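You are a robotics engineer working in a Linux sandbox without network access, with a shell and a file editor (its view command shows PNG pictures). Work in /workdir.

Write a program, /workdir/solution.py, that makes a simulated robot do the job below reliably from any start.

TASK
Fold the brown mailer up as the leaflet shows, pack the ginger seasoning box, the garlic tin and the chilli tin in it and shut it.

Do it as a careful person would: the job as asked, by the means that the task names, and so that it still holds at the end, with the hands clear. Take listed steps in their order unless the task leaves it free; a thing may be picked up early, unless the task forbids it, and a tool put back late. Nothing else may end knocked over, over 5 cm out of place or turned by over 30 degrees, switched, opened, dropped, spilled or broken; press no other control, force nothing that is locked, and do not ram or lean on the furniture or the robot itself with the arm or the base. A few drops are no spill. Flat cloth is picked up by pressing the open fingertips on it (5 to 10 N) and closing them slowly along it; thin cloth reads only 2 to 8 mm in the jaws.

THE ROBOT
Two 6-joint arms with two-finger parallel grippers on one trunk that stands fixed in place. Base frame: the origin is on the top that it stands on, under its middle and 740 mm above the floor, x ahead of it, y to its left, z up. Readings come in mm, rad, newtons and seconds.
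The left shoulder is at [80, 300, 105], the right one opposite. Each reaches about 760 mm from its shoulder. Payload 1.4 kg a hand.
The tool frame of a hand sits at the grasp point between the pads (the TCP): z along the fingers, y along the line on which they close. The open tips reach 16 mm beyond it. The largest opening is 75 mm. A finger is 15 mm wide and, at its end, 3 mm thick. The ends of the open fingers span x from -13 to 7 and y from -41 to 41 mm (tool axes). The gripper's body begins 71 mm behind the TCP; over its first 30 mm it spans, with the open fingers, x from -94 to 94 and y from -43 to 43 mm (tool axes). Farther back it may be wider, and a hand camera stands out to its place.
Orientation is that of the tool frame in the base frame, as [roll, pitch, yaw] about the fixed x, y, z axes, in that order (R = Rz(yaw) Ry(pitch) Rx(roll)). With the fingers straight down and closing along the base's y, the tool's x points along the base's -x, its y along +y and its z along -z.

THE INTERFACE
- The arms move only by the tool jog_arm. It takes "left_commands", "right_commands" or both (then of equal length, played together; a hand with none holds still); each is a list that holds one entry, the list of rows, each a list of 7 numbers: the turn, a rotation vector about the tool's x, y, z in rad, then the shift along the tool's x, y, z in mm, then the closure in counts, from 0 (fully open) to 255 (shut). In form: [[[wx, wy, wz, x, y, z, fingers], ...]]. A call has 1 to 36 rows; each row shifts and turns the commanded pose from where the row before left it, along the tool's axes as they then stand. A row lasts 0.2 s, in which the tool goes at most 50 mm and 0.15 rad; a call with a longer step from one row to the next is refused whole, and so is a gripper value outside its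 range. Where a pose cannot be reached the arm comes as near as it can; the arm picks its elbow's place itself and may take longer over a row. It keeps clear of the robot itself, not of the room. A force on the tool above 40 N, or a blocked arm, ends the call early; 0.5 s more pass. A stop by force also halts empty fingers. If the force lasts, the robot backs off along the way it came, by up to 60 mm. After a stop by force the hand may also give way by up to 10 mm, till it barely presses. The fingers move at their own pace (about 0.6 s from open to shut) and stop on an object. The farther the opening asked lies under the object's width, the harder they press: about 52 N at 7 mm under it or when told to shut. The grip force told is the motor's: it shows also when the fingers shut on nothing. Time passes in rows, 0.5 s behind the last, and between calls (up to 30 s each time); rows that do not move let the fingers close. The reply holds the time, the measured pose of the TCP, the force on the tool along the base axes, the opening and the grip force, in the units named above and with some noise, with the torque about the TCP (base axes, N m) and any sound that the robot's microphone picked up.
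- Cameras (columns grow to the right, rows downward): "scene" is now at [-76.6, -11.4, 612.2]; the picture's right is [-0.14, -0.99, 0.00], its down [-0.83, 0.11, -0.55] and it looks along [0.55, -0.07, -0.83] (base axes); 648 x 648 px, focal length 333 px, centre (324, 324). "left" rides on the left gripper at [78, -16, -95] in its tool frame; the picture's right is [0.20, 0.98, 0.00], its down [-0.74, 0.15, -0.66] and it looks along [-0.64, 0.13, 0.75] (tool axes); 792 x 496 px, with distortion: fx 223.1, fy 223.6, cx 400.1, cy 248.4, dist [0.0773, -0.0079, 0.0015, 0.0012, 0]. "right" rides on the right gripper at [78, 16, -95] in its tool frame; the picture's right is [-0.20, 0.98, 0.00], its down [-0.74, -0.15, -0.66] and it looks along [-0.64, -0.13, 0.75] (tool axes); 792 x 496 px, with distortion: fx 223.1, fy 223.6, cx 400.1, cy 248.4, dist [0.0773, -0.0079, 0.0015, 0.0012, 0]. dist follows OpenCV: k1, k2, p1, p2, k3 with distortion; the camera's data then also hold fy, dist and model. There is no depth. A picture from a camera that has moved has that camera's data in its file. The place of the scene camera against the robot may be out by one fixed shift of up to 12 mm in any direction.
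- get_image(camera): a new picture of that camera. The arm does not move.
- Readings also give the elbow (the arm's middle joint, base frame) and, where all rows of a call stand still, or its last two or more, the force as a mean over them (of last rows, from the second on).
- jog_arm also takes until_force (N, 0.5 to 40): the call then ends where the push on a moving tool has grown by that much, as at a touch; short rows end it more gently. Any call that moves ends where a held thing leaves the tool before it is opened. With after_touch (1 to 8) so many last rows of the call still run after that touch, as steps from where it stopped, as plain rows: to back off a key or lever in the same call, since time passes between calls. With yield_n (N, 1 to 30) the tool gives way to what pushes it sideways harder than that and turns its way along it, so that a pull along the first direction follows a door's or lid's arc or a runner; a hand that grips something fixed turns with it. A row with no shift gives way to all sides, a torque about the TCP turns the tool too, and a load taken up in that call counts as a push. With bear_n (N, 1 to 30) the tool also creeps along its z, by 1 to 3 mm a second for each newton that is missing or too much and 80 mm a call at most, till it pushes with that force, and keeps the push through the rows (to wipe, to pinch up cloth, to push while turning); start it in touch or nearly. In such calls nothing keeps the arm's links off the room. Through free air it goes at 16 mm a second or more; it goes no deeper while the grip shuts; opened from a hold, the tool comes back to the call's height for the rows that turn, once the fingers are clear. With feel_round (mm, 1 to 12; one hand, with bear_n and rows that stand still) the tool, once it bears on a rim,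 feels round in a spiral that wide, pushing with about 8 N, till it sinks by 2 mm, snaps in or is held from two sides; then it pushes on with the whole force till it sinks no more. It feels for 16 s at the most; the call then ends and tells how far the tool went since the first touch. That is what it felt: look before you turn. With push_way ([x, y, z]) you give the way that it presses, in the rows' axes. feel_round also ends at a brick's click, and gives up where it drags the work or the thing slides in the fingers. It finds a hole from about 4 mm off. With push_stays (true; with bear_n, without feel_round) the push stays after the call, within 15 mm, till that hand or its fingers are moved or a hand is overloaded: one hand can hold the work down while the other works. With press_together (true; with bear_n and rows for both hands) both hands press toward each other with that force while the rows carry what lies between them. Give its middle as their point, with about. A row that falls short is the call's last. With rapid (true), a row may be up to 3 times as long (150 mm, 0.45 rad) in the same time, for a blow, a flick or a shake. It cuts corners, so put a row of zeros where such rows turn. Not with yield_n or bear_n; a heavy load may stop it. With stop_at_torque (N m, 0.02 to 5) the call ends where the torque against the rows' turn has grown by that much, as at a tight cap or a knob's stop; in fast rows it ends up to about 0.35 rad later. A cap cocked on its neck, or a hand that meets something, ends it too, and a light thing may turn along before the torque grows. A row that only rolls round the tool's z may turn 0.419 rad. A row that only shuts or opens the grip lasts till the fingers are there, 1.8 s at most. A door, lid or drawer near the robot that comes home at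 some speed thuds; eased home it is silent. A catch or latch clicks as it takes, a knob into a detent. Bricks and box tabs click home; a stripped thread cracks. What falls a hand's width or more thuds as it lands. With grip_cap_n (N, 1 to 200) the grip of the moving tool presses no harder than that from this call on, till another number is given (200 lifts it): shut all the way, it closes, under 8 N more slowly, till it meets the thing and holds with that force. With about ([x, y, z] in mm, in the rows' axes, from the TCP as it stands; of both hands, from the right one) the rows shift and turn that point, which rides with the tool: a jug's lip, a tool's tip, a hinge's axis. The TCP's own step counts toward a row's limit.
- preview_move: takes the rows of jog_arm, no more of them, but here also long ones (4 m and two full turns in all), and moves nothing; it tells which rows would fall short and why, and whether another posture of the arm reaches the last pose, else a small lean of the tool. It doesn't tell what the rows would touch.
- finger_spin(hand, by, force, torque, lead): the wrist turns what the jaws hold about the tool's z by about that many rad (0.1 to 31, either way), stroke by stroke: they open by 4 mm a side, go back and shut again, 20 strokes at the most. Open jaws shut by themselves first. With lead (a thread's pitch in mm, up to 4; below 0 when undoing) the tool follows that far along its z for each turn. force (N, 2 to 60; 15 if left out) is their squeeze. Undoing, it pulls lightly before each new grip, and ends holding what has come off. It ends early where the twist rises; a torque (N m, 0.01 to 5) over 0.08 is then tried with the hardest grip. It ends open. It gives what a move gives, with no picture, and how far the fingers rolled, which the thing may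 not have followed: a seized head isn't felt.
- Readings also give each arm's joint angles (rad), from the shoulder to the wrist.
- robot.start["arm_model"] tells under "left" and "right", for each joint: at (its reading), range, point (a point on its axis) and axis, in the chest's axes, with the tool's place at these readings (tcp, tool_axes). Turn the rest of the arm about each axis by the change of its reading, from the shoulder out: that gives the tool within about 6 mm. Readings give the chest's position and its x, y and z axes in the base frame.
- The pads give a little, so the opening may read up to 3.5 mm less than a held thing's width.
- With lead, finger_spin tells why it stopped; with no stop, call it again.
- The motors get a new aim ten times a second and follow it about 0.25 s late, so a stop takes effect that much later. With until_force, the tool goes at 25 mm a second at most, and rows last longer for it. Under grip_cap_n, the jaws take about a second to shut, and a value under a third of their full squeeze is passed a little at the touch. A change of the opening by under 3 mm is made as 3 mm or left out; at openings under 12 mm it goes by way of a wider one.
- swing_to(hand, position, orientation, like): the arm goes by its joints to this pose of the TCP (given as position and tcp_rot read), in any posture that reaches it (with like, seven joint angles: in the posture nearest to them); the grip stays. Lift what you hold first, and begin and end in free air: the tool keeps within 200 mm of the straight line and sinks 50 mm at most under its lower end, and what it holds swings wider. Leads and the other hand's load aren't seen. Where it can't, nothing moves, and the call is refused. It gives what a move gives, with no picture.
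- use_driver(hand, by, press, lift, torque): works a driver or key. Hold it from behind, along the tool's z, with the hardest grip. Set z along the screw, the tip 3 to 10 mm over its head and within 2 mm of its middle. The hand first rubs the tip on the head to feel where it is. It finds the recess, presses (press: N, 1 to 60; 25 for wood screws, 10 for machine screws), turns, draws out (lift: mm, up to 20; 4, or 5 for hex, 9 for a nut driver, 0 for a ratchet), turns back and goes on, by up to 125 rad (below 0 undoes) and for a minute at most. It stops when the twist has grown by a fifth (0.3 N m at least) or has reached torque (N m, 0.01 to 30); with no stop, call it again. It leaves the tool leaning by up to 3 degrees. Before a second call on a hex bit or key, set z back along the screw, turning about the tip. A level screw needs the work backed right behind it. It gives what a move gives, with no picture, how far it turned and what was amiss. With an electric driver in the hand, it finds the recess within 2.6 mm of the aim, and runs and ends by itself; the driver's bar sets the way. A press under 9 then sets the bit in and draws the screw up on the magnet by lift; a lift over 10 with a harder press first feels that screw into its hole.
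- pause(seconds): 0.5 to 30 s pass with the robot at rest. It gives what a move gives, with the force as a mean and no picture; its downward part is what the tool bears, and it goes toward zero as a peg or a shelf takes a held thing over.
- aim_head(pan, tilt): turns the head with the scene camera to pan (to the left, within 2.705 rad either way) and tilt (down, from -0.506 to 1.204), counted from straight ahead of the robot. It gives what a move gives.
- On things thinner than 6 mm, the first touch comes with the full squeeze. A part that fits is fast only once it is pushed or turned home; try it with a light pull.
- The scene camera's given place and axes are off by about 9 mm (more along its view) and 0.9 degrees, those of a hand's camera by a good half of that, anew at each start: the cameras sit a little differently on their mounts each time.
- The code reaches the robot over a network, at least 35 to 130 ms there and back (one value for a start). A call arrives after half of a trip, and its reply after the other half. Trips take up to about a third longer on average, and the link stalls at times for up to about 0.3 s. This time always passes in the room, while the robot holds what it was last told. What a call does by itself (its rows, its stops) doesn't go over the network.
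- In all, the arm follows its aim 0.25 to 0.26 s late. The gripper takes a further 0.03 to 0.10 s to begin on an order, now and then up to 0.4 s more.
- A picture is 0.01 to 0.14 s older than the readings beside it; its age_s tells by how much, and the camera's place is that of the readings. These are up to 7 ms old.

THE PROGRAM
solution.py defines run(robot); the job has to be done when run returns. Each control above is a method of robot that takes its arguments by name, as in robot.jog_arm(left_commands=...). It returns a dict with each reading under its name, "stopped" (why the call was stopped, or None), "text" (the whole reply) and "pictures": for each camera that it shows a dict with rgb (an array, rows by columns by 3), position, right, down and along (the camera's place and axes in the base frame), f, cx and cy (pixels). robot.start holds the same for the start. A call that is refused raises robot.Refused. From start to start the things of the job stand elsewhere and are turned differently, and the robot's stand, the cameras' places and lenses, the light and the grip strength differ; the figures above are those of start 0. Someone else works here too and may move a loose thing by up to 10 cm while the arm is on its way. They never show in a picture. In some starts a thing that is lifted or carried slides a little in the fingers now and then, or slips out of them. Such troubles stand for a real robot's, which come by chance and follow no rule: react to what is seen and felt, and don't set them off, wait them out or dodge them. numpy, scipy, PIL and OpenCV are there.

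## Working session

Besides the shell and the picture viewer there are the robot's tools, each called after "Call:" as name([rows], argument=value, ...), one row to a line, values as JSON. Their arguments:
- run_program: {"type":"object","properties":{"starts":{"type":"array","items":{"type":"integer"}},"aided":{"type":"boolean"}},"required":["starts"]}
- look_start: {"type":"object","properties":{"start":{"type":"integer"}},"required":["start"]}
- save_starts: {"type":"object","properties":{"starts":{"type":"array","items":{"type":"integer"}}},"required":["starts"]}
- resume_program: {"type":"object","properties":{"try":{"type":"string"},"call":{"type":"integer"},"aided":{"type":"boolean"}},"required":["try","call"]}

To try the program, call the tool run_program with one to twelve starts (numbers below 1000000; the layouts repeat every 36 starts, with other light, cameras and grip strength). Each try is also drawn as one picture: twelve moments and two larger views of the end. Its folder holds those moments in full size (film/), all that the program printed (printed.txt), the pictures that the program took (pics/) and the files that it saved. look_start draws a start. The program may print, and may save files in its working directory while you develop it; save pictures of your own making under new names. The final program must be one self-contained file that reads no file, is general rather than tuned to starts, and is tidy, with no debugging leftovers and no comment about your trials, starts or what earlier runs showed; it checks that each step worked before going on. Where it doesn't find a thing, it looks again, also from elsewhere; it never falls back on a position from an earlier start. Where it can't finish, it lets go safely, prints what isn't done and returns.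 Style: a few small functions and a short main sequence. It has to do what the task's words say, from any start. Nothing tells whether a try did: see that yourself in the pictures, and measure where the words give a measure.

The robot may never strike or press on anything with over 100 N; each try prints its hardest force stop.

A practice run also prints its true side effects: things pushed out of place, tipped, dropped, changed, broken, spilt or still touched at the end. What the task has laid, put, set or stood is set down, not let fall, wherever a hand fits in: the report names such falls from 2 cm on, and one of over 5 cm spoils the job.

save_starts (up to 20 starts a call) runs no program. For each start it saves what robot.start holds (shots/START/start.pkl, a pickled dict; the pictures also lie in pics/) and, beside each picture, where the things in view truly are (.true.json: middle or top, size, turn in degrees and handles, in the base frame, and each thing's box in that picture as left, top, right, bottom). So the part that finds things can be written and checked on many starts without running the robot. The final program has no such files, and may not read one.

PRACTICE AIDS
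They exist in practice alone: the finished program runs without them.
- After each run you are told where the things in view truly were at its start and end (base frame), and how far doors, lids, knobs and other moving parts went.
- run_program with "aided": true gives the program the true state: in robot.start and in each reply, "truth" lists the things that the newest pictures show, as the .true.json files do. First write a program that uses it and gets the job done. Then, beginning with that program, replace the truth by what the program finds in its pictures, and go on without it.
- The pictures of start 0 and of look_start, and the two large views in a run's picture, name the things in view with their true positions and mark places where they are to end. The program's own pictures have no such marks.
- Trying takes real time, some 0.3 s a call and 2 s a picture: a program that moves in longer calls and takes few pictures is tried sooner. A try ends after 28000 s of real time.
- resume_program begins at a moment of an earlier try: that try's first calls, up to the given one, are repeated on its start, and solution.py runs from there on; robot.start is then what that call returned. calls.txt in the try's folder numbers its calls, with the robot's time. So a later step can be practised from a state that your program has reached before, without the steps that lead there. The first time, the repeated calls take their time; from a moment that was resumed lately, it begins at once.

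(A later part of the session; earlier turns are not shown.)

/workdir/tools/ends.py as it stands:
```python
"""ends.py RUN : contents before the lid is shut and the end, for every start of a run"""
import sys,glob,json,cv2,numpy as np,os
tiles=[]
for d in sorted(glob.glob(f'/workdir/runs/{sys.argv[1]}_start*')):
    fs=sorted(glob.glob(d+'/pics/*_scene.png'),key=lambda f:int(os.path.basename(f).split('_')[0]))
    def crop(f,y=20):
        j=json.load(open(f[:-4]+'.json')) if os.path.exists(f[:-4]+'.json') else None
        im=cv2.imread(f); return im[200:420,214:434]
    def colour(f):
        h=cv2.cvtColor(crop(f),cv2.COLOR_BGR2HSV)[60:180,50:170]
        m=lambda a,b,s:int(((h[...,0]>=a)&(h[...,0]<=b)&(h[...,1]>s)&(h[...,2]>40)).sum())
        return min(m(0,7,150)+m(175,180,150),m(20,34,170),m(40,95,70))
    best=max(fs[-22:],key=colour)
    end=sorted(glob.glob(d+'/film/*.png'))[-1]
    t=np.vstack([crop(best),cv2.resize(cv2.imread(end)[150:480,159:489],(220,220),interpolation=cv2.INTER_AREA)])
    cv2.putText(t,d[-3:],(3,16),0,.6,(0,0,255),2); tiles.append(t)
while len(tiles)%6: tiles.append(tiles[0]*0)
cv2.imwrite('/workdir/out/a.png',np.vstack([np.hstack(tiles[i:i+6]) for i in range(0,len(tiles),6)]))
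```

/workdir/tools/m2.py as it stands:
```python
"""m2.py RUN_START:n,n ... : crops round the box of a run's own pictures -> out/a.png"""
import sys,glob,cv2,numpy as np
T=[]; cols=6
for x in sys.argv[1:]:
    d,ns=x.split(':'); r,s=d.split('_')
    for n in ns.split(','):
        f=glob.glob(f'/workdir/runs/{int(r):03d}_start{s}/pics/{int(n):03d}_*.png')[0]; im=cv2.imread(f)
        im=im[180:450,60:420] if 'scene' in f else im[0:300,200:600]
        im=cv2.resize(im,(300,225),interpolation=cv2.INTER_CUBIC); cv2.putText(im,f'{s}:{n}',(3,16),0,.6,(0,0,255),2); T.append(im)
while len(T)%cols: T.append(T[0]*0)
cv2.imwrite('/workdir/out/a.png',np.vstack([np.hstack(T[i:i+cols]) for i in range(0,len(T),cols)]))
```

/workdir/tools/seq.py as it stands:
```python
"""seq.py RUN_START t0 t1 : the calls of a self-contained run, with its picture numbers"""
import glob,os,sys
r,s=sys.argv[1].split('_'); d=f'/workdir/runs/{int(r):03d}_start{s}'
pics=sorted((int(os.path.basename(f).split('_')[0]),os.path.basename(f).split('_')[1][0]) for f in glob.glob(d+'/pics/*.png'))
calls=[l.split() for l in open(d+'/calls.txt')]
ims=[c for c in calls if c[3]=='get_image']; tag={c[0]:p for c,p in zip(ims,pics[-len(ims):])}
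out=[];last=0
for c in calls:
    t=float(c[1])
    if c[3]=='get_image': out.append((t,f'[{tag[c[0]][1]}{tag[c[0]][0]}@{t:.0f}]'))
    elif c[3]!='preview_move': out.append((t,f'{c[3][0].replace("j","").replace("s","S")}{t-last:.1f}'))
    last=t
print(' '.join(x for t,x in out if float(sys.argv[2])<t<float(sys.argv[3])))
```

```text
truly, parts that move: brown mailer left front ear turns from 90 (shut) to 0 (open) degrees: -0 at the start, -0 to 154.8 on the way, 89.5 at the end; brown mailer front wall turns from 90 (shut) to 0 (open) degrees: 0 at the start, 0 to 112.5 on the way, 89.2 at the end; brown mailer left outer wall turns from 90 (shut) to 0 (open) degrees: -0 at the start, -0 to 90.4 on the way, 89.6 at the end; brown mailer left wall top turns from 90 (shut) to 0 (open) degrees: 0 at the start, 0 to 98.7 on the way, 89 at the end; brown mailer right front ear turns from 90 (shut) to 0 (open) degrees: -0 at the start, -0 to 156.8 on the way, 89.5 at the end; brown mailer left inner wall turns from 90 (shut) to 0 (open) degrees: 0 at the start, 0 to 105.9 on the way, 90.4 at the end; brown mailer right outer wall turns from 90 (shut) to 0 (open) degrees: -0 at the start, -0 to 90.5 on the way, 89.6 at the end; brown mailer left back ear turns from 90 (shut) to 0 (open) degrees: 0 at the start, -32.5 to 145.8 on the way, 89.5 at the end
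The mailer is folded, packed and shut.

start 205: the program ran to its end; ended at 903 s after 548 calls; force stops 0; side effects: none; picture: runs/060_start205/film.png
truly, at the start (base frame, mm): brown mailer middle [229.0, 184.0, 2.0], turned 120.0 degrees; ginger seasoning box middle [285.0, 518.0, 17.0], turned 98.0 degrees; brown mailer inside top [225.0, 182.0, 3.0], turned 120.0 degrees; garlic tin middle [195.0, 506.0, 17.0], turned 98.0 degrees; chilli tin middle [106.0, 494.0, 17.0], turned 98.0 degrees; brown mailer front wall middle [305.0, 227.0, 2.0], turned to 0.0 degrees (shut 90.0, open 0.0); brown mailer right front ear middle [245.0, 331.0, 2.0], turned to -0.0 degrees (shut 90.0, open 0.0); brown mailer left front ear middle [363.0, 122.0, 2.0], turned to -0.0 degrees (shut 90.0, open 0.0); brown mailer right outer wall middle [165.0, 297.0, 2.0], turned to -0.0 degrees (shut 90.0, open 0.0); brown mailer left outer wall middle [293.0, 70.0, 2.0], turned to -0.0 degrees (shut 90.0, open 0.0); brown mailer left wall top middle [310.0, 40.0, 2.0], turned to 0.0 degrees (shut 90.0, open 0.0); white prep board middle [195.0, 506.0, 4.0], turned 98.0 degrees; brown mailer back wall middle [152.0, 140.0, 2.0], turned to -0.0 degrees (shut 90.0, open 0.0); brown mailer left inner wall middle [327.0, 10.0, 2.0], turned to 0.0 degrees (shut 90.0, open 0.0); brown mailer right back ear middle [94.0, 245.0, 2.0], turned to 0.0 degrees (shut 90.0, open 0.0); brown mailer left back ear middle [213.0, 37.0, 2.0], turned to 0.0 degrees (shut 90.0, open 0.0)
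truly, at the end (base frame, mm): brown mailer left wall top middle [267.0, 128.0, 65.0], turned to 88.9 degrees (shut 90.0, open 0.0); brown mailer right wall top middle [267.0, -63.0, 65.0], turned to 89.4 degrees (shut 90.0, open 0.0); brown mailer left outer wall middle [267.0, 131.0, 33.0], turned to 89.6 degrees (shut 90.0, open 0.0); brown mailer left inner wall middle [267.0, 124.0, 34.0], turned to 90.4 degrees (shut 90.0, open 0.0); brown mailer left lid wing middle [268.0, 118.0, 39.0], turned to 94.7 degrees (shut 90.0, open 0.0); brown mailer right outer wall middle [267.0, -66.0, 33.0], turned to 89.6 degrees (shut 90.0, open 0.0); brown mailer right inner wall middle [267.0, -59.0, 34.0], turned to 90.0 degrees (shut 90.0, open 0.0); brown mailer right lid wing middle [268.0, -53.0, 39.0], turned to 92.7 degrees (shut 90.0, open 0.0); white prep board middle [195.0, 506.0, 4.0], turned 98.0 degrees; brown mailer lid middle [267.0, 33.0, 62.0], turned to 91.2 degrees (shut 90.0, open 0.0); brown mailer front wall middle [210.0, 32.0, 33.0], turned to 89.2 degrees (shut 90.0, open 0.0); brown mailer tuck flap middle [213.0, 32.0, 32.0], turned to 88.4 degrees (shut 90.0, open 0.0); brown mailer back wall middle [323.0, 33.0, 33.0], turned to 91.2 degrees (shut 90.0, open 0.0); mailer leaflet middle [-182.0, 169.0, 133.0], turned 88.0 degrees
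truly, parts that move: brown mailer front wall turns from 90 (shut) to 0 (open) degrees: 0 at the start, 0 to 107.5 on the way, 89.2 at the end; brown mailer right front ear turns from 90 (shut) to 0 (open) degrees: -0 at the start, -0 to 152.5 on the way, 89.5 at the end; brown mailer left front ear turns from 90 (shut) to 0 (open) degrees: -0 at the start, -0 to 157.6 on the way, 89.5 at the end; brown mailer right outer wall turns from 90 (shut) to 0 (open) degrees: -0 at the start, -0 to 90.4 on the way, 89.6 at the end; brown mailer left outer wall turns from 90 (shut) to 0 (open) degrees: -0 at the start, -0 to 90.4 on the way, 89.6 at the end; brown mailer left wall top turns from 90 (shut) to 0 (open) degrees: 0 at the start, -0.1 to 99 on the way, 88.9 at the end; brown mailer back wall turns from 90 (shut) to 0 (open) degrees: -0 at the start, -0.1 to 150.3 on the way, 91.2 at the end; brown mailer left inner wall turns from 90 (shut) to 0 (open) degrees: 0 at the start, -0.1 to 111.3 on the way, 90.4 at the end
The mailer is folded, packed and shut.

start 206: the program ran to its end; ended at 1051 s after 687 calls; force stops 0; side effects: none; picture: runs/060_start206/film.png
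truly, at the start (base frame, mm): brown mailer middle [220.0, 141.0, 2.0], turned 81.0 degrees; ginger seasoning box middle [246.0, 512.0, 17.0], turned 36.0 degrees; brown mailer inside top [216.0, 142.0, 3.0], turned 81.0 degrees; garlic tin middle [193.0, 584.0, 17.0], turned 36.0 degrees; chilli tin middle [139.0, 657.0, 17.0], turned 36.0 degrees; brown mailer right front ear middle [324.0, 247.0, 2.0], turned to -0.0 degrees (shut 90.0, open 0.0); brown mailer right wall top middle [246.0, 304.0, 2.0], turned to 0.0 degrees (shut 90.0, open 0.0); brown mailer right inner wall middle [251.0, 338.0, 2.0], turned to 0.0 degrees (shut 90.0, open 0.0); brown mailer right outer wall middle [240.0, 270.0, 2.0], turned to -0.0 degrees (shut 90.0, open 0.0); brown mailer front wall middle [307.0, 128.0, 2.0], turned to 0.0 degrees (shut 90.0, open 0.0); brown mailer right back ear middle [153.0, 273.0, 2.0], turned to 0.0 degrees (shut 90.0, open 0.0); brown mailer back wall middle [133.0, 155.0, 2.0], turned to -0.0 degrees (shut 90.0, open 0.0); brown mailer left front ear middle [288.0, 10.0, 2.0], turned to -0.0 degrees (shut 90.0, open 0.0); brown mailer left inner wall middle [190.0, -55.0, 2.0], turned to 0.0 degrees (shut 90.0, open 0.0); brown mailer right lid wing middle [65.0, 277.0, 2.0], turned to 0.0 degrees (shut 90.0, open 0.0); brown mailer left wall top middle [195.0, -22.0, 2.0], turned to 0.0 degrees (shut 90.0, open 0.0)
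truly, at the end (base frame, mm): brown mailer left wall top middle [242.0, 132.0, 65.0], turned to 89.4 degrees (shut 90.0, open 0.0); brown mailer left outer wall middle [242.0, 136.0, 33.0], turned to 89.6 degrees (shut 90.0, open 0.0); brown mailer left inner wall middle [242.0, 128.0, 34.0], turned to 89.9 degrees (shut 90.0, open 0.0); brown mailer left lid wing middle [243.0, 123.0, 39.0], turned to 93.2 degrees (shut 90.0, open 0.0); brown mailer right wall top middle [244.0, -58.0, 65.0], turned to 88.9 degrees (shut 90.0, open 0.0); brown mailer right outer wall middle [244.0, -61.0, 33.0], turned to 89.6 degrees (shut 90.0, open 0.0); brown mailer right inner wall middle [244.0, -54.0, 34.0], turned to 90.4 degrees (shut 90.0, open 0.0); brown mailer right lid wing middle [245.0, -49.0, 39.0], turned to 92.6 degrees (shut 90.0, open 0.0); brown mailer lid middle [243.0, 37.0, 62.0], turned to 91.2 degrees (shut 90.0, open 0.0); brown mailer tuck flap middle [189.0, 36.0, 32.0], turned to 88.4 degrees (shut 90.0, open 0.0); brown mailer front wall middle [186.0, 36.0, 33.0], turned to 89.2 degrees (shut 90.0, open 0.0); brown mailer back wall middle [299.0, 38.0, 33.0], turned to 91.2 degrees (shut 90.0, open 0.0); white prep board middle [193.0, 584.0, 4.0], turned 36.0 degrees
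truly, parts that move: brown mailer right front ear turns from 90 (shut) to 0 (open) degrees: -0 at the start, -0 to 150.6 on the way, 89.5 at the end; brown mailer right wall top turns from 90 (shut) to 0 (open) degrees: 0 at the start, -0.1 to 99.5 on the way, 88.9 at the end; brown mailer right inner wall turns from 90 (shut) to 0 (open) degrees: 0 at the start, 0 to 109.9 on the way, 90.4 at the end; brown mailer right outer wall turns from 90 (shut) to 0 (open) degrees: -0 at the start, -0 to 90.4 on the way, 89.6 at the end; brown mailer front wall turns from 90 (shut) to 0 (open) degrees: 0 at the start, 0 to 106.3 on the way, 89.2 at the end; brown mailer right back ear turns from 90 (shut) to 0 (open) degrees: 0 at the start, -18.6 to 138.5 on the way, 89.5 at the end; brown mailer back wall turns from 90 (shut) to 0 (open) degrees: -0 at the start, -0.1 to 151.3 on the way, 91.2 at the end; brown mailer left front ear turns from 90 (shut) to 0 (open) degrees: -0 at the start, -0 to 152.6 on the way, 89.5 at the end
Trouble at fold_flaps right - the mailer does not look as it should
The mailer is folded, packed and shut.

start 207: the program ran to its end; ended at 950 s after 598 calls; force stops 0; side effects: none; picture: runs/060_start207/film.png
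truly, at the start (base frame, mm): brown mailer middle [271.0, -280.0, 2.0], turned 118.0 degrees; ginger seasoning box middle [323.0, 103.0, 17.0], turned 75.0 degrees; brown mailer inside top [267.0, -282.0, 3.0], turned 118.0 degrees; garlic tin middle [236.0, 126.0, 17.0], turned 75.0 degrees; chilli tin middle [149.0, 149.0, 17.0], turned 75.0 degrees; brown mailer left front ear middle [404.0, -344.0, 2.0], turned to -0.0 degrees (shut 90.0, open 0.0); brown mailer front wall middle [348.0, -238.0, 2.0], turned to 0.0 degrees (shut 90.0, open 0.0); brown mailer left outer wall middle [332.0, -394.0, 2.0], turned to -0.0 degrees (shut 90.0, open 0.0); brown mailer left wall top middle [349.0, -425.0, 2.0], turned to 0.0 degrees (shut 90.0, open 0.0); brown mailer left inner wall middle [365.0, -455.0, 2.0], turned to 0.0 degrees (shut 90.0, open 0.0); brown mailer right front ear middle [290.0, -133.0, 2.0], turned to -0.0 degrees (shut 90.0, open 0.0); brown mailer left back ear middle [251.0, -427.0, 2.0], turned to 0.0 degrees (shut 90.0, open 0.0); brown mailer back wall middle [193.0, -322.0, 2.0], turned to -0.0 degrees (shut 90.0, open 0.0); white prep board middle [236.0, 126.0, 4.0], turned 75.0 degrees; brown mailer right outer wall middle [209.0, -165.0, 2.0], turned to -0.0 degrees (shut 90.0, open 0.0); brown mailer right wall top middle [192.0, -135.0, 2.0], turned to 0.0 degrees (shut 90.0, open 0.0)
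truly, at the end (base frame, mm): brown mailer right wall top middle [268.0, -179.0, 65.0], turned to 89.7 degrees (shut 90.0, open 0.0); brown mailer right outer wall middle [268.0, -183.0, 33.0], turned to 89.6 degrees (shut 90.0, open 0.0); brown mailer right lid wing middle [269.0, -170.0, 39.0], turned to 94.0 degrees (shut 90.0, open 0.0); brown mailer right inner wall middle [268.0, -176.0, 34.0], turned to 89.6 degrees (shut 90.0, open 0.0); brown mailer lid middle [271.0, -84.0, 62.0], turned to 91.2 degrees (shut 90.0, open 0.0); brown mailer front wall middle [214.0, -82.0, 33.0], turned to 89.2 degrees (shut 90.0, open 0.0); brown mailer tuck flap middle [217.0, -82.0, 32.0], turned to 88.4 degrees (shut 90.0, open 0.0); brown mailer back wall middle [327.0, -86.0, 33.0], turned to 91.1 degrees (shut 90.0, open 0.0); brown mailer left wall top middle [274.0, 11.0, 65.0], turned to 89.8 degrees (shut 90.0, open 0.0); brown mailer left lid wing middle [275.0, 2.0, 39.0], turned to 92.1 degrees (shut 90.0, open 0.0); brown mailer left inner wall middle [274.0, 7.0, 34.0], turned to 89.6 degrees (shut 90.0, open 0.0); brown mailer left outer wall middle [274.0, 14.0, 33.0], turned to 89.6 degrees (shut 90.0, open 0.0); white prep board middle [239.0, 145.0, 4.0], turned 77.0 degrees; mailer leaflet middle [-166.0, -240.0, 133.0], turned 86.0 degrees
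truly, parts that move: brown mailer left front ear turns from 90 (shut) to 0 (open) degrees: -0 at the start, -0 to 163.1 on the way, 89.5 at the end; brown mailer front wall turns from 90 (shut) to 0 (open) degrees: 0 at the start, 0 to 107.3 on the way, 89.2 at the end; brown mailer left outer wall turns from 90 (shut) to 0 (open) degrees: -0 at the start, -0 to 90.5 on the way, 89.6 at the end; brown mailer left wall top turns from 90 (shut) to 0 (open) degrees: 0 at the start, 0 to 98.6 on the way, 89.8 at the end; brown mailer left inner wall turns from 90 (shut) to 0 (open) degrees: 0 at the start, 0 to 111.2 on the way, 89.6 at the end; brown mailer right front ear turns from 90 (shut) to 0 (open) degrees: -0 at the start, -0 to 156.3 on the way, 89.5 at the end; brown mailer left back ear turns from 90 (shut) to 0 (open) degrees: 0 at the start, -28.9 to 149.7 on the way, 89.5 at the end; brown mailer back wall turns from 90 (shut) to 0 (open) degrees: -0 at the start, -0.1 to 148.6 on the way, 91.1 at the end
The mailer is folded, packed and shut.

start 208: the program ran to its end; ended at 884 s after 542 calls; force stops 0; side effects: none; picture: runs/060_start208/film.png
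truly, at the start (base frame, mm): brown mailer middle [262.0, 212.0, 2.0], turned 105.0 degrees; ginger seasoning box middle [266.0, 539.0, 17.0], turned 98.0 degrees; brown mailer inside top [258.0, 211.0, 3.0], turned 105.0 degrees; garlic tin middle [177.0, 527.0, 17.0], turned 98.0 degrees; chilli tin middle [88.0, 514.0, 17.0], turned 98.0 degrees; brown mailer front wall middle [347.0, 234.0, 2.0], turned to 0.0 degrees (shut 90.0, open 0.0); brown mailer right front ear middle [316.0, 350.0, 2.0], turned to -0.0 degrees (shut 90.0, open 0.0); brown mailer right outer wall middle [229.0, 337.0, 2.0], turned to -0.0 degrees (shut 90.0, open 0.0); brown mailer left front ear middle [376.0, 117.0, 2.0], turned to -0.0 degrees (shut 90.0, open 0.0); brown mailer right inner wall middle [212.0, 404.0, 2.0], turned to 0.0 degrees (shut 90.0, open 0.0); brown mailer left outer wall middle [295.0, 86.0, 2.0], turned to -0.0 degrees (shut 90.0, open 0.0); brown mailer back wall middle [177.0, 189.0, 2.0], turned to -0.0 degrees (shut 90.0, open 0.0); brown mailer right back ear middle [148.0, 306.0, 2.0], turned to 0.0 degrees (shut 90.0, open 0.0); brown mailer left wall top middle [304.0, 52.0, 2.0], turned to 0.0 degrees (shut 90.0, open 0.0); brown mailer left inner wall middle [312.0, 19.0, 2.0], turned to 0.0 degrees (shut 90.0, open 0.0); brown mailer left back ear middle [208.0, 74.0, 2.0], turned to 0.0 degrees (shut 90.0, open 0.0)
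truly, at the end (base frame, mm): brown mailer left wall top middle [267.0, 124.0, 65.0], turned to 89.3 degrees (shut 90.0, open 0.0); brown mailer right wall top middle [264.0, -67.0, 65.0], turned to 90.1 degrees (shut 90.0, open 0.0); brown mailer left outer wall middle [267.0, 127.0, 33.0], turned to 89.6 degrees (shut 90.0, open 0.0); brown mailer right outer wall middle [264.0, -70.0, 33.0], turned to 89.6 degrees (shut 90.0, open 0.0); brown mailer left inner wall middle [267.0, 120.0, 34.0], turned to 90.0 degrees (shut 90.0, open 0.0); brown mailer left lid wing middle [267.0, 114.0, 39.0], turned to 92.7 degrees (shut 90.0, open 0.0); brown mailer right inner wall middle [264.0, -63.0, 34.0], turned to 89.2 degrees (shut 90.0, open 0.0); brown mailer right lid wing middle [265.0, -57.0, 39.0], turned to 93.1 degrees (shut 90.0, open 0.0); white prep board middle [177.0, 527.0, 4.0], turned 98.0 degrees; brown mailer lid middle [266.0, 28.0, 62.0], turned to 91.2 degrees (shut 90.0, open 0.0); brown mailer front wall middle [208.0, 29.0, 33.0], turned to 89.2 degrees (shut 90.0, open 0.0); brown mailer tuck flap middle [211.0, 29.0, 32.0], turned to 88.4 degrees (shut 90.0, open 0.0); brown mailer back wall middle [321.0, 28.0, 33.0], turned to 91.2 degrees (shut 90.0, open 0.0); mailer leaflet middle [-179.0, 213.0, 133.0], turned 85.0 degrees
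truly, parts that move: brown mailer front wall turns from 90 (shut) to 0 (open) degrees: 0 at the start, 0 to 106.7 on the way, 89.2 at the end; brown mailer right front ear turns from 90 (shut) to 0 (open) degrees: -0 at the start, -0 to 163.1 on the way, 89.5 at the end; brown mailer right outer wall turns from 90 (shut) to 0 (open) degrees: -0 at the start, -0 to 90.4 on the way, 89.6 at the end; brown mailer left front ear turns from 90 (shut) to 0 (open) degrees: -0 at the start, -0 to 141.5 on the way, 89.5 at the end; brown mailer right inner wall turns from 90 (shut) to 0 (open) degrees: 0 at the start, 0 to 103.6 on the way, 89.2 at the end; brown mailer left outer wall turns from 90 (shut) to 0 (open) degrees: -0 at the start, -0 to 90.4 on the way, 89.6 at the end; brown mailer back wall turns from 90 (shut) to 0 (open) degrees: -0 at the start, -0.2 to 150.7 on the way, 91.2 at the end; brown mailer right back ear turns from 90 (shut) to 0 (open) degrees: 0 at the start, -17 to 146.2 on the way, 89.5 at the end
The mailer is folded, packed and shut.

start 209: the program ran to its end; ended at 964 s after 605 calls; force stops 0; side effects: none; picture: runs/060_start209/film.png
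truly, at the start (base frame, mm): brown mailer middle [323.0, -212.0, 2.0], turned 83.0 degrees; ginger seasoning box middle [371.0, 101.0, 17.0], turned 100.0 degrees; brown mailer inside top [319.0, -211.0, 3.0], turned 83.0 degrees; garlic tin middle [282.0, 85.0, 17.0], turned 100.0 degrees; chilli tin middle [194.0, 69.0, 17.0], turned 100.0 degrees; brown mailer left front ear middle [396.0, -341.0, 2.0], turned to -0.0 degrees (shut 90.0, open 0.0); brown mailer front wall middle [410.0, -222.0, 2.0], turned to 0.0 degrees (shut 90.0, open 0.0); brown mailer left outer wall middle [308.0, -341.0, 2.0], turned to -0.0 degrees (shut 90.0, open 0.0); brown mailer left wall top middle [304.0, -375.0, 2.0], turned to 0.0 degrees (shut 90.0, open 0.0); brown mailer left inner wall middle [300.0, -410.0, 2.0], turned to 0.0 degrees (shut 90.0, open 0.0); brown mailer left back ear middle [223.0, -321.0, 2.0], turned to 0.0 degrees (shut 90.0, open 0.0); brown mailer back wall middle [236.0, -202.0, 2.0], turned to -0.0 degrees (shut 90.0, open 0.0); brown mailer right front ear middle [423.0, -102.0, 2.0], turned to -0.0 degrees (shut 90.0, open 0.0); brown mailer right outer wall middle [338.0, -83.0, 2.0], turned to -0.0 degrees (shut 90.0, open 0.0); white prep board middle [282.0, 85.0, 4.0], turned 100.0 degrees; brown mailer right wall top middle [342.0, -48.0, 2.0], turned to 0.0 degrees (shut 90.0, open 0.0)
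truly, at the end (base frame, mm): brown mailer right wall top middle [264.0, -207.0, 65.0], turned to 89.9 degrees (shut 90.0, open 0.0); brown mailer right lid wing middle [265.0, -198.0, 39.0], turned to 92.4 degrees (shut 90.0, open 0.0); brown mailer right outer wall middle [264.0, -210.0, 33.0], turned to 89.6 degrees (shut 90.0, open 0.0); brown mailer right inner wall middle [264.0, -203.0, 34.0], turned to 89.5 degrees (shut 90.0, open 0.0); brown mailer lid middle [267.0, -112.0, 62.0], turned to 91.2 degrees (shut 90.0, open 0.0); brown mailer front wall middle [210.0, -110.0, 33.0], turned to 89.2 degrees (shut 90.0, open 0.0); brown mailer tuck flap middle [213.0, -110.0, 32.0], turned to 88.4 degrees (shut 90.0, open 0.0); brown mailer back wall middle [322.0, -113.0, 33.0], turned to 91.1 degrees (shut 90.0, open 0.0); brown mailer left wall top middle [269.0, -17.0, 65.0], turned to 88.1 degrees (shut 90.0, open 0.0); brown mailer left lid wing middle [270.0, -26.0, 39.0], turned to 92.4 degrees (shut 90.0, open 0.0); brown mailer left inner wall middle [269.0, -20.0, 34.0], turned to 91.3 degrees (shut 90.0, open 0.0); brown mailer left outer wall middle [269.0, -13.0, 33.0], turned to 89.6 degrees (shut 90.0, open 0.0); white prep board middle [283.0, 103.0, 4.0], turned 102.0 degrees; mailer leaflet middle [-166.0, -281.0, 133.0], turned 88.0 degrees
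truly, parts that move: brown mailer left front ear turns from 90 (shut) to 0 (open) degrees: -0 at the start, -0 to 153.6 on the way, 89.5 at the end; brown mailer front wall turns from 90 (shut) to 0 (open) degrees: 0 at the start, 0 to 106.9 on the way, 89.2 at the end; brown mailer left outer wall turns from 90 (shut) to 0 (open) degrees: -0 at the start, -0.1 to 90.4 on the way, 89.6 at the end; brown mailer left wall top turns from 90 (shut) to 0 (open) degrees: 0 at the start, -0.1 to 98.9 on the way, 88.1 at the end; brown mailer left inner wall turns from 90 (shut) to 0 (open) degrees: 0 at the start, 0 to 107.8 on the way, 91.3 at the end; brown mailer left back ear turns from 90 (shut) to 0 (open) degrees: 0 at the start, -28.4 to 146.8 on the way, 89.5 at the end; brown mailer back wall turns from 90 (shut) to 0 (open) degrees: -0 at the start, -0.3 to 148.4 on the way, 91.1 at the end; brown mailer right front ear turns from 90 (shut) to 0 (open) degrees: -0 at the start, -0 to 157.3 on the way, 89.5 at the end
The mailer is folded, packed and shut.

start 210: the program ran to its end; ended at 1003 s after 608 calls; force stops 0; side effects: none; picture: runs/060_start210/film.png
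truly, at the start (base frame, mm): brown mailer middle [214.0, -154.0, 2.0], turned 103.0 degrees; ginger seasoning box middle [304.0, 374.0, 17.0], turned 174.0 degrees; brown mailer inside top [210.0, -155.0, 3.0], turned 103.0 degrees; garlic tin middle [294.0, 284.0, 17.0], turned 174.0 degrees; chilli tin middle [285.0, 195.0, 17.0], turned 174.0 degrees; brown mailer left front ear middle [325.0, -251.0, 2.0], turned to -0.0 degrees (shut 90.0, open 0.0); white prep board middle [294.0, 284.0, 4.0], turned 174.0 degrees; brown mailer left wall top middle [251.0, -315.0, 2.0], turned to 0.0 degrees (shut 90.0, open 0.0); brown mailer left inner wall middle [259.0, -348.0, 2.0], turned to 0.0 degrees (shut 90.0, open 0.0); brown mailer left outer wall middle [243.0, -281.0, 2.0], turned to -0.0 degrees (shut 90.0, open 0.0); brown mailer front wall middle [299.0, -134.0, 2.0], turned to 0.0 degrees (shut 90.0, open 0.0); brown mailer left back ear middle [156.0, -290.0, 2.0], turned to 0.0 degrees (shut 90.0, open 0.0); brown mailer back wall middle [128.0, -174.0, 2.0], turned to -0.0 degrees (shut 90.0, open 0.0); brown mailer right front ear middle [271.0, -18.0, 2.0], turned to -0.0 degrees (shut 90.0, open 0.0); brown mailer left lid wing middle [68.0, -301.0, 2.0], turned to 0.0 degrees (shut 90.0, open 0.0); brown mailer right outer wall middle [185.0, -27.0, 2.0], turned to -0.0 degrees (shut 90.0, open 0.0)
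truly, at the end (base frame, mm): brown mailer right wall top middle [261.0, -72.0, 64.0], turned to 91.4 degrees (shut 90.0, open 0.0); brown mailer right outer wall middle [261.0, -75.0, 33.0], turned to 89.6 degrees (shut 90.0, open 0.0); brown mailer right inner wall middle [261.0, -68.0, 33.0], turned to 87.9 degrees (shut 90.0, open 0.0); brown mailer right lid wing middle [262.0, -62.0, 39.0], turned to 92.9 degrees (shut 90.0, open 0.0); brown mailer lid middle [259.0, 23.0, 62.0], turned to 91.2 degrees (shut 90.0, open 0.0); brown mailer left wall top middle [257.0, 118.0, 65.0], turned to 87.9 degrees (shut 90.0, open 0.0); white prep board middle [303.0, 312.0, 4.0], turned 176.0 degrees; brown mailer front wall middle [202.0, 22.0, 33.0], turned to 89.2 degrees (shut 90.0, open 0.0); brown mailer tuck flap middle [205.0, 22.0, 32.0], turned to 88.4 degrees (shut 90.0, open 0.0); brown mailer back wall middle [315.0, 25.0, 33.0], turned to 91.2 degrees (shut 90.0, open 0.0); brown mailer left outer wall middle [257.0, 122.0, 33.0], turned to 89.6 degrees (shut 90.0, open 0.0); brown mailer left lid wing middle [258.0, 109.0, 39.0], turned to 93.1 degrees (shut 90.0, open 0.0); brown mailer left inner wall middle [257.0, 115.0, 34.0], turned to 91.4 degrees (shut 90.0, open 0.0); mailer leaflet middle [-195.0, -158.0, 133.0], turned 84.0 degrees
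truly, parts that move: brown mailer left front ear turns from 90 (shut) to 0 (open) degrees: -0 at the start, -0 to 153.9 on the way, 89.5 at the end; brown mailer left wall top turns from 90 (shut) to 0 (open) degrees: 0 at the start, -0.2 to 90.4 on the way, 87.9 at the end; brown mailer left inner wall turns from 90 (shut) to 0 (open) degrees: 0 at the start, -0.1 to 108.1 on the way, 91.4 at the end; brown mailer left outer wall turns from 90 (shut) to 0 (open) degrees: -0 at the start, -0 to 90.4 on the way, 89.6 at the end; brown mailer front wall turns from 90 (shut) to 0 (open) degrees: 0 at the start, 0 to 107 on the way, 89.2 at the end; brown mailer left back ear turns from 90 (shut) to 0 (open) degrees: 0 at the start, -26.5 to 139.9 on the way, 89.5 at the end; brown mailer back wall turns from 90 (shut) to 0 (open) degrees: -0 at the start, -0.1 to 147.4 on the way, 91.2 at the end; brown mailer right front ear turns from 90 (shut) to 0 (open) degrees: -0 at the start, -0 to 158.5 on the way, 89.5 at the end
The mailer is folded, packed and shut.

start 211: the program ran to its end; ended at 1006 s after 632 calls; force stops 0; side effects: none; picture: runs/060_start211/film.png
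truly, at the start (base frame, mm): brown mailer middle [238.0, 214.0, 2.0], turned 86.0 degrees; ginger seasoning box middle [166.0, 572.0, 17.0], turned 116.0 degrees; brown mailer inside top [234.0, 215.0, 3.0], turned 86.0 degrees; garlic tin middle [85.0, 533.0, 17.0], turned 116.0 degrees; chilli tin middle [4.0, 493.0, 17.0], turned 116.0 degrees; brown mailer right front ear middle [333.0, 328.0, 2.0], turned to -0.0 degrees (shut 90.0, open 0.0); brown mailer front wall middle [326.0, 208.0, 2.0], turned to -0.0 degrees (shut 90.0, open 0.0); brown mailer right outer wall middle [247.0, 344.0, 2.0], turned to -0.0 degrees (shut 90.0, open 0.0); brown mailer right wall top middle [250.0, 379.0, 2.0], turned to 0.0 degrees (shut 90.0, open 0.0); brown mailer right inner wall middle [252.0, 413.0, 2.0], turned to 0.0 degrees (shut 90.0, open 0.0); brown mailer left front ear middle [317.0, 89.0, 2.0], turned to -0.0 degrees (shut 90.0, open 0.0); brown mailer back wall middle [150.0, 220.0, 2.0], turned to -0.0 degrees (shut 90.0, open 0.0); brown mailer left outer wall middle [230.0, 85.0, 2.0], turned to -0.0 degrees (shut 90.0, open 0.0); brown mailer left wall top middle [227.0, 50.0, 2.0], turned to 0.0 degrees (shut 90.0, open 0.0); brown mailer left back ear middle [144.0, 101.0, 2.0], turned to 0.0 degrees (shut 90.0, open 0.0); brown mailer left inner wall middle [225.0, 16.0, 2.0], turned to 0.0 degrees (shut 90.0, open 0.0)
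truly, at the end (base frame, mm): brown mailer left wall top middle [246.0, 123.0, 65.0], turned to 88.2 degrees (shut 90.0, open 0.0); brown mailer right wall top middle [245.0, -67.0, 65.0], turned to 89.0 degrees (shut 90.0, open 0.0); brown mailer left outer wall middle [246.0, 126.0, 33.0], turned to 89.6 degrees (shut 90.0, open 0.0); brown mailer left inner wall middle [246.0, 119.0, 34.0], turned to 91.1 degrees (shut 90.0, open 0.0); brown mailer left lid wing middle [247.0, 114.0, 39.0], turned to 91.8 degrees (shut 90.0, open 0.0); brown mailer right outer wall middle [245.0, -71.0, 33.0], turned to 89.6 degrees (shut 90.0, open 0.0); brown mailer right inner wall middle [245.0, -64.0, 34.0], turned to 90.3 degrees (shut 90.0, open 0.0); brown mailer right lid wing middle [246.0, -58.0, 39.0], turned to 92.6 degrees (shut 90.0, open 0.0); brown mailer lid middle [246.0, 28.0, 62.0], turned to 91.2 degrees (shut 90.0, open 0.0); brown mailer tuck flap middle [192.0, 28.0, 32.0], turned to 88.4 degrees (shut 90.0, open 0.0); brown mailer front wall middle [189.0, 28.0, 33.0], turned to 89.2 degrees (shut 90.0, open 0.0); brown mailer back wall middle [301.0, 28.0, 33.0], turned to 91.2 degrees (shut 90.0, open 0.0); white prep board middle [85.0, 533.0, 4.0], turned 116.0 degrees
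truly, parts that move: brown mailer right front ear turns from 90 (shut) to 0 (open) degrees: -0 at the start, -0 to 148.6 on the way, 89.5 at the end; brown mailer front wall turns from 90 (shut) to 0 (open) degrees: -0 at the start, -0 to 106.7 on the way, 89.2 at the end; brown mailer right outer wall turns from 90 (shut) to 0 (open) degrees: -0 at the start, -0 to 90.4 on the way, 89.6 at the end; brown mailer right wall top turns from 90 (shut) to 0 (open) degrees: 0 at the start, -0.1 to 99.6 on the way, 89 at the end; brown mailer right inner wall turns from 90 (shut) to 0 (open) degrees: 0 at the start, 0 to 105.8 on the way, 90.3 at the end; brown mailer left front ear turns from 90 (shut) to 0 (open) degrees: -0 at the start, -0 to 140.9 on the way, 89.5 at the end; brown mailer back wall turns from 90 (shut) to 0 (open) degrees: -0 at the start, -0.2 to 149 on the way, 91.2 at the end; brown mailer left outer wall turns from 90 (shut) to 0 (open) degrees: -0 at the start, -0 to 90.4 on the way, 89.6 at the end
Trouble at pack chilli - the chilli is not in the hand
The mailer is folded, packed and shut.

start 227: the program ran to its end; ended at 902 s after 578 calls; force stops 0; side effects: none; picture: runs/060_start227/film.png
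truly, at the start (base frame, mm): brown mailer middle [264.0, 194.0, 2.0], turned 84.0 degrees; ginger seasoning box middle [327.0, 588.0, 17.0], turned 97.0 degrees; brown mailer inside top [260.0, 195.0, 3.0], turned 84.0 degrees; garlic tin middle [237.0, 578.0, 17.0], turned 97.0 degrees; chilli tin middle [148.0, 567.0, 17.0], turned 97.0 degrees; brown mailer right front ear middle [362.0, 305.0, 2.0], turned to -0.0 degrees (shut 90.0, open 0.0); brown mailer front wall middle [352.0, 186.0, 2.0], turned to 0.0 degrees (shut 90.0, open 0.0); brown mailer right outer wall middle [277.0, 324.0, 2.0], turned to -0.0 degrees (shut 90.0, open 0.0); brown mailer right wall top middle [280.0, 358.0, 2.0], turned to 0.0 degrees (shut 90.0, open 0.0); brown mailer right inner wall middle [283.0, 392.0, 2.0], turned to 0.0 degrees (shut 90.0, open 0.0); brown mailer right back ear middle [190.0, 322.0, 2.0], turned to 0.0 degrees (shut 90.0, open 0.0); brown mailer left front ear middle [339.0, 66.0, 2.0], turned to -0.0 degrees (shut 90.0, open 0.0); brown mailer back wall middle [176.0, 203.0, 2.0], turned to -0.0 degrees (shut 90.0, open 0.0); brown mailer left outer wall middle [252.0, 65.0, 2.0], turned to -0.0 degrees (shut 90.0, open 0.0); brown mailer right lid wing middle [101.0, 321.0, 2.0], turned to 0.0 degrees (shut 90.0, open 0.0); brown mailer left wall top middle [248.0, 30.0, 2.0], turned to 0.0 degrees (shut 90.0, open 0.0)
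truly, at the end (base frame, mm): brown mailer left wall top middle [268.0, 122.0, 65.0], turned to 88.4 degrees (shut 90.0, open 0.0); brown mailer right wall top middle [268.0, -68.0, 64.0], turned to 93.5 degrees (shut 90.0, open 0.0); brown mailer left outer wall middle [268.0, 126.0, 33.0], turned to 89.6 degrees (shut 90.0, open 0.0); brown mailer right outer wall middle [268.0, -71.0, 33.0], turned to 89.6 degrees (shut 90.0, open 0.0); brown mailer left inner wall middle [268.0, 119.0, 34.0], turned to 91.0 degrees (shut 90.0, open 0.0); brown mailer left lid wing middle [269.0, 113.0, 39.0], turned to 92.7 degrees (shut 90.0, open 0.0); brown mailer right inner wall middle [268.0, -64.0, 33.0], turned to 85.9 degrees (shut 90.0, open 0.0); brown mailer right lid wing middle [269.0, -58.0, 39.0], turned to 93.6 degrees (shut 90.0, open 0.0); brown mailer lid middle [269.0, 27.0, 62.0], turned to 91.2 degrees (shut 90.0, open 0.0); brown mailer front wall middle [211.0, 27.0, 33.0], turned to 89.2 degrees (shut 90.0, open 0.0); brown mailer tuck flap middle [214.0, 27.0, 32.0], turned to 88.4 degrees (shut 90.0, open 0.0); brown mailer back wall middle [324.0, 27.0, 33.0], turned to 91.2 degrees (shut 90.0, open 0.0); white prep board middle [237.0, 578.0, 4.0], turned 97.0 degrees; mailer leaflet middle [-142.0, 360.0, 133.0], turned 91.0 degrees
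truly, parts that move: brown mailer right front ear turns from 90 (shut) to 0 (open) degrees: -0 at the start, -0 to 162.3 on the way, 89.5 at the end; brown mailer front wall turns from 90 (shut) to 0 (open) degrees: 0 at the start, 0 to 106.7 on the way, 89.2 at the end; brown mailer right outer wall turns from 90 (shut) to 0 (open) degrees: -0 at the start, -0.1 to 90.4 on the way, 89.6 at the end; brown mailer right wall top turns from 90 (shut) to 0 (open) degrees: 0 at the start, -0.2 to 99 on the way, 93.5 at the end; brown mailer right inner wall turns from 90 (shut) to 0 (open) degrees: 0 at the start, -0.1 to 105.8 on the way, 85.9 at the end; brown mailer right back ear turns from 90 (shut) to 0 (open) degrees: 0 at the start, -23.2 to 147.6 on the way, 89.5 at the end; brown mailer left front ear turns from 90 (shut) to 0 (open) degrees: -0 at the start, -0 to 145.3 on the way, 89.5 at the end; brown mailer back wall turns from 90 (shut) to 0 (open) degrees: -0 at the start, -0.1 to 154.4 on the way, 91.2 at the end
Trouble at pack garlic - the garlic is not where it was
The mailer is folded, packed and shut.

start 233: the program ran to its end; ended at 973 s after 599 calls; force stops 1, the hardest at 40 N; side effects: none; picture: runs/060_start233/film.png
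truly, at the start (base frame, mm): brown mailer middle [231.0, -241.0, 2.0], turned 123.0 degrees; ginger seasoning box middle [318.0, 42.0, 17.0], turned 84.0 degrees; brown mailer inside top [227.0, -243.0, 3.0], turned 123.0 degrees; garlic tin middle [229.0, 52.0, 17.0], turned 84.0 degrees; chilli tin middle [139.0, 62.0, 17.0], turned 84.0 degrees; brown mailer left front ear middle [369.0, -294.0, 2.0], turned to -0.0 degrees (shut 90.0, open 0.0); brown mailer left outer wall middle [302.0, -350.0, 2.0], turned to -0.0 degrees (shut 90.0, open 0.0); brown mailer left wall top middle [321.0, -379.0, 2.0], turned to 0.0 degrees (shut 90.0, open 0.0); brown mailer left inner wall middle [339.0, -408.0, 2.0], turned to 0.0 degrees (shut 90.0, open 0.0); brown mailer front wall middle [304.0, -193.0, 2.0], turned to 0.0 degrees (shut 90.0, open 0.0); brown mailer left back ear middle [224.0, -389.0, 2.0], turned to 0.0 degrees (shut 90.0, open 0.0); brown mailer back wall middle [157.0, -289.0, 2.0], turned to -0.0 degrees (shut 90.0, open 0.0); brown mailer right front ear middle [238.0, -93.0, 2.0], turned to -0.0 degrees (shut 90.0, open 0.0); brown mailer left lid wing middle [144.0, -429.0, 2.0], turned to 0.0 degrees (shut 90.0, open 0.0); brown mailer right outer wall middle [160.0, -132.0, 2.0], turned to -0.0 degrees (shut 90.0, open 0.0); white prep board middle [229.0, 52.0, 4.0], turned 84.0 degrees
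truly, at the end (base frame, mm): brown mailer middle [267.0, -137.0, 2.0], turned -91.0 degrees; brown mailer right wall top middle [265.0, -232.0, 64.0], turned to 93.6 degrees (shut 90.0, open 0.0); brown mailer right lid wing middle [266.0, -222.0, 39.0], turned to 94.8 degrees (shut 90.0, open 0.0); brown mailer right front ear middle [233.0, -231.0, 32.0], turned to 89.5 degrees (shut 90.0, open 0.0); brown mailer right outer wall middle [265.0, -235.0, 33.0], turned to 89.6 degrees (shut 90.0, open 0.0); brown mailer right inner wall middle [265.0, -228.0, 33.0], turned to 85.8 degrees (shut 90.0, open 0.0); brown mailer lid middle [267.0, -137.0, 62.0], turned to 91.2 degrees (shut 90.0, open 0.0); brown mailer front wall middle [210.0, -136.0, 33.0], turned to 89.2 degrees (shut 90.0, open 0.0); brown mailer tuck flap middle [213.0, -136.0, 32.0], turned to 88.4 degrees (shut 90.0, open 0.0); brown mailer back wall middle [323.0, -138.0, 33.0], turned to 91.1 degrees (shut 90.0, open 0.0); brown mailer left wall top middle [269.0, -42.0, 65.0], turned to 88.6 degrees (shut 90.0, open 0.0); brown mailer left lid wing middle [270.0, -51.0, 39.0], turned to 92.7 degrees (shut 90.0, open 0.0); brown mailer left inner wall middle [269.0, -45.0, 34.0], turned to 90.7 degrees (shut 90.0, open 0.0); brown mailer left outer wall middle [269.0, -38.0, 33.0], turned to 89.6 degrees (shut 90.0, open 0.0); white prep board middle [229.0, 68.0, 4.0], turned 84.0 degrees; mailer leaflet middle [-177.0, -237.0, 133.0], turned 86.0 degrees
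truly, parts that move: brown mailer left front ear turns from 90 (shut) to 0 (open) degrees: -0 at the start, -0 to 153.3 on the way, 89.5 at the end; brown mailer left outer wall turns from 90 (shut) to 0 (open) degrees: -0 at the start, -0 to 90.4 on the way, 89.6 at the end; brown mailer left wall top turns from 90 (shut) to 0 (open) degrees: 0 at the start, -0.1 to 96.4 on the way, 88.6 at the end; brown mailer left inner wall turns from 90 (shut) to 0 (open) degrees: 0 at the start, -0.1 to 106.5 on the way, 90.7 at the end; brown mailer front wall turns from 90 (shut) to 0 (open) degrees: 0 at the start, 0 to 123.3 on the way, 89.2 at the end; brown mailer left back ear turns from 90 (shut) to 0 (open) degrees: 0 at the start, -27.8 to 147 on the way, 89.5 at the end; brown mailer back wall turns from 90 (shut) to 0 (open) degrees: -0 at the start, -0.1 to 148.2 on the way, 91.1 at the end; brown mailer right front ear turns from 90 (shut) to 0 (open) degrees: -0 at the start, -0 to 158.3 on the way, 89.5 at the end
The mailer is folded, packed and shut.
```

```bash
cd /workdir; cp solution.py sol_good_060.txt; cmp solution.py /tmp/sol_060.py && echo same; python3 tools/ends.py 060; python3 tools/seq.py 60_206 690 860; echo; python3 tools/seq.py 60_211 700 850; echo; python3 tools/seq.py 60_227 590 690
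```

```text
same
1.0 1.4 3.4 2.4 [s466@698] [s467@698] [s468@699] [s469@700] [s470@701] 5.0 [l474@706] 1.6 [l478@708] 1.1 1.6 1.0 1.0 1.0 [l486@715] 1.7 1.0 3.2 1.2 [s491@722] [s492@722] [s493@723] [s494@724] 5.6 3.0 1.6 1.0 0.9 2.0 1.0 1.0 1.1 2.2 4.0 2.5 [s510@751] [s511@751] [s512@752] [s513@753] [s514@754] 4.2 [l518@758] 2.0 [l522@761] 0.9 1.7 1.0 0.9 1.0 [l530@767] 1.7 3.2 1.2 [s534@773] 7.0 2.0 1.6 1.0 1.8 0.9 1.1 1.4 3.0 2.4 [s549@796] [s550@796] [s551@798] [s552@799] [s553@800] [s554@800] 2.6 2.0 1.0 1.6 2.2 1.6 [s563@811] [s564@811] [s565@813] [s566@814] S1.4 3.0 S0.8 3.8 [s574@823] [s575@823] [s576@825] [s577@826] 4.0 2.0 1.8 1.0 1.7 [s585@837] [s586@838] [s587@838] [s588@839] 4.0 3.2 7.9

6.6 2.9 1.6 1.0 1.0 1.0 1.8 1.0 1.3 4.0 2.4 [s476@719] [s477@720] 4.8 [l481@725] 1.6 [l485@727] 0.9 1.6 [l490@730] 1.7 1.0 3.2 1.2 [s495@737] 2.4 S0.8 S0.7 7.0 S0.8 3.0 S0.7 4.2 [s509@758] 3.9 [l513@762] 1.4 [l517@764] 1.0 1.6 1.0 0.9 [l524@769] 1.7 3.1 1.2 [s528@775] 7.6 2.0 1.6 1.0 0.9 1.8 1.0 1.0 1.4 3.0 2.6 [s544@800] [s545@800] [s546@800] 2.6 1.9 1.0 1.6 1.8 1.6 [s555@811] [s556@811] [s557@812] [s558@813] 4.0 3.2 7.8 6.0 3.4 5.1 [s570@844] [r571@844] [s572@845] [r573@845] [s574@847] [r575@847] [s576@848] [r577@849]

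1.6 3.2 1.1 [s395@596] 4.0 2.4 1.6 0.9 1.0 1.7 1.0 1.3 3.4 2.5 [s409@616] [s410@616] 4.4 [l414@621] 1.5 [l418@623] 0.9 1.6 0.9 [l424@627] 1.1 [l428@628] S1.0 2.8 S0.7 2.9 [s436@636] 2.8 [l440@639] 2.0 [l444@642] 1.0 1.5 [l449@644] 1.6 3.4 1.1 [s453@651] 5.7 3.0 1.5 2.0 0.9 1.0 0.9 1.0 2.6 3.9 2.5 [s468@676] [s469@677] 4.3 [l473@681] 1.6 [l477@683] 0.9 1.6 1.0 0.9 [l484@688] 1.7
```

View /workdir/out/a.png

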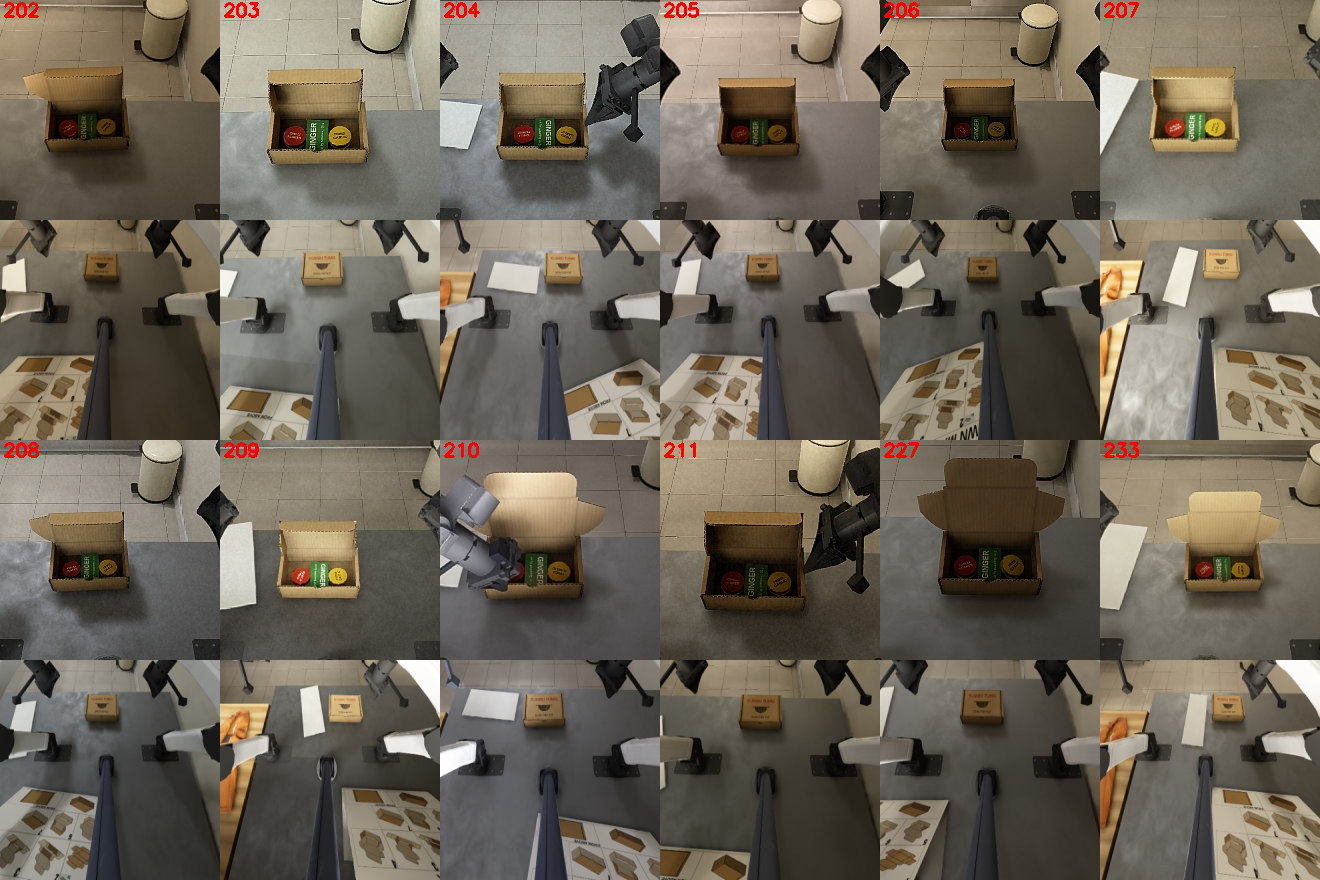

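```bash
cd /workdir; ls runs/060_start210/pics/*scene.png | xargs -n1 basename | tail -12 | tr '\n' ' '; N=$(ls runs/060_start210/pics/*scene.png | xargs -n1 basename | tail -8 | head -1 | cut -d_ -f1); python3 tools/m2.py 60_211:485,490,495,509,513,517 60_227:418,424,428,436,440,444 60_206:554,563,566,574,577 60_210:$N; for s in 202 203 204 205 206 207 208 209 210 211 227 233; do echo -n "$s: "; tr '\n' '|' < runs/060_start$s/printed.txt; echo; done
```

```text
551_scene.png 557_scene.png 568_scene.png 578_scene.png 582_scene.png 587_scene.png 593_scene.png 603_scene.png 624_scene.png 629_scene.png 630_scene.png 644_scene.png 202: The mailer is folded, packed and shut.|
203: The mailer is folded, packed and shut.|
204: The mailer is folded, packed and shut.|
205: The mailer is folded, packed and shut.|
206: Trouble at fold_flaps right - the mailer does not look as it should|The mailer is folded, packed and shut.|
207: The mailer is folded, packed and shut.|
208: The mailer is folded, packed and shut.|
209: The mailer is folded, packed and shut.|
210: The mailer is folded, packed and shut.|
211: Trouble at pack chilli - the chilli is not in the hand|The mailer is folded, packed and shut.|
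227: Trouble at pack garlic - the garlic is not where it was|The mailer is folded, packed and shut.|
233: The mailer is folded, packed and shut.|
```

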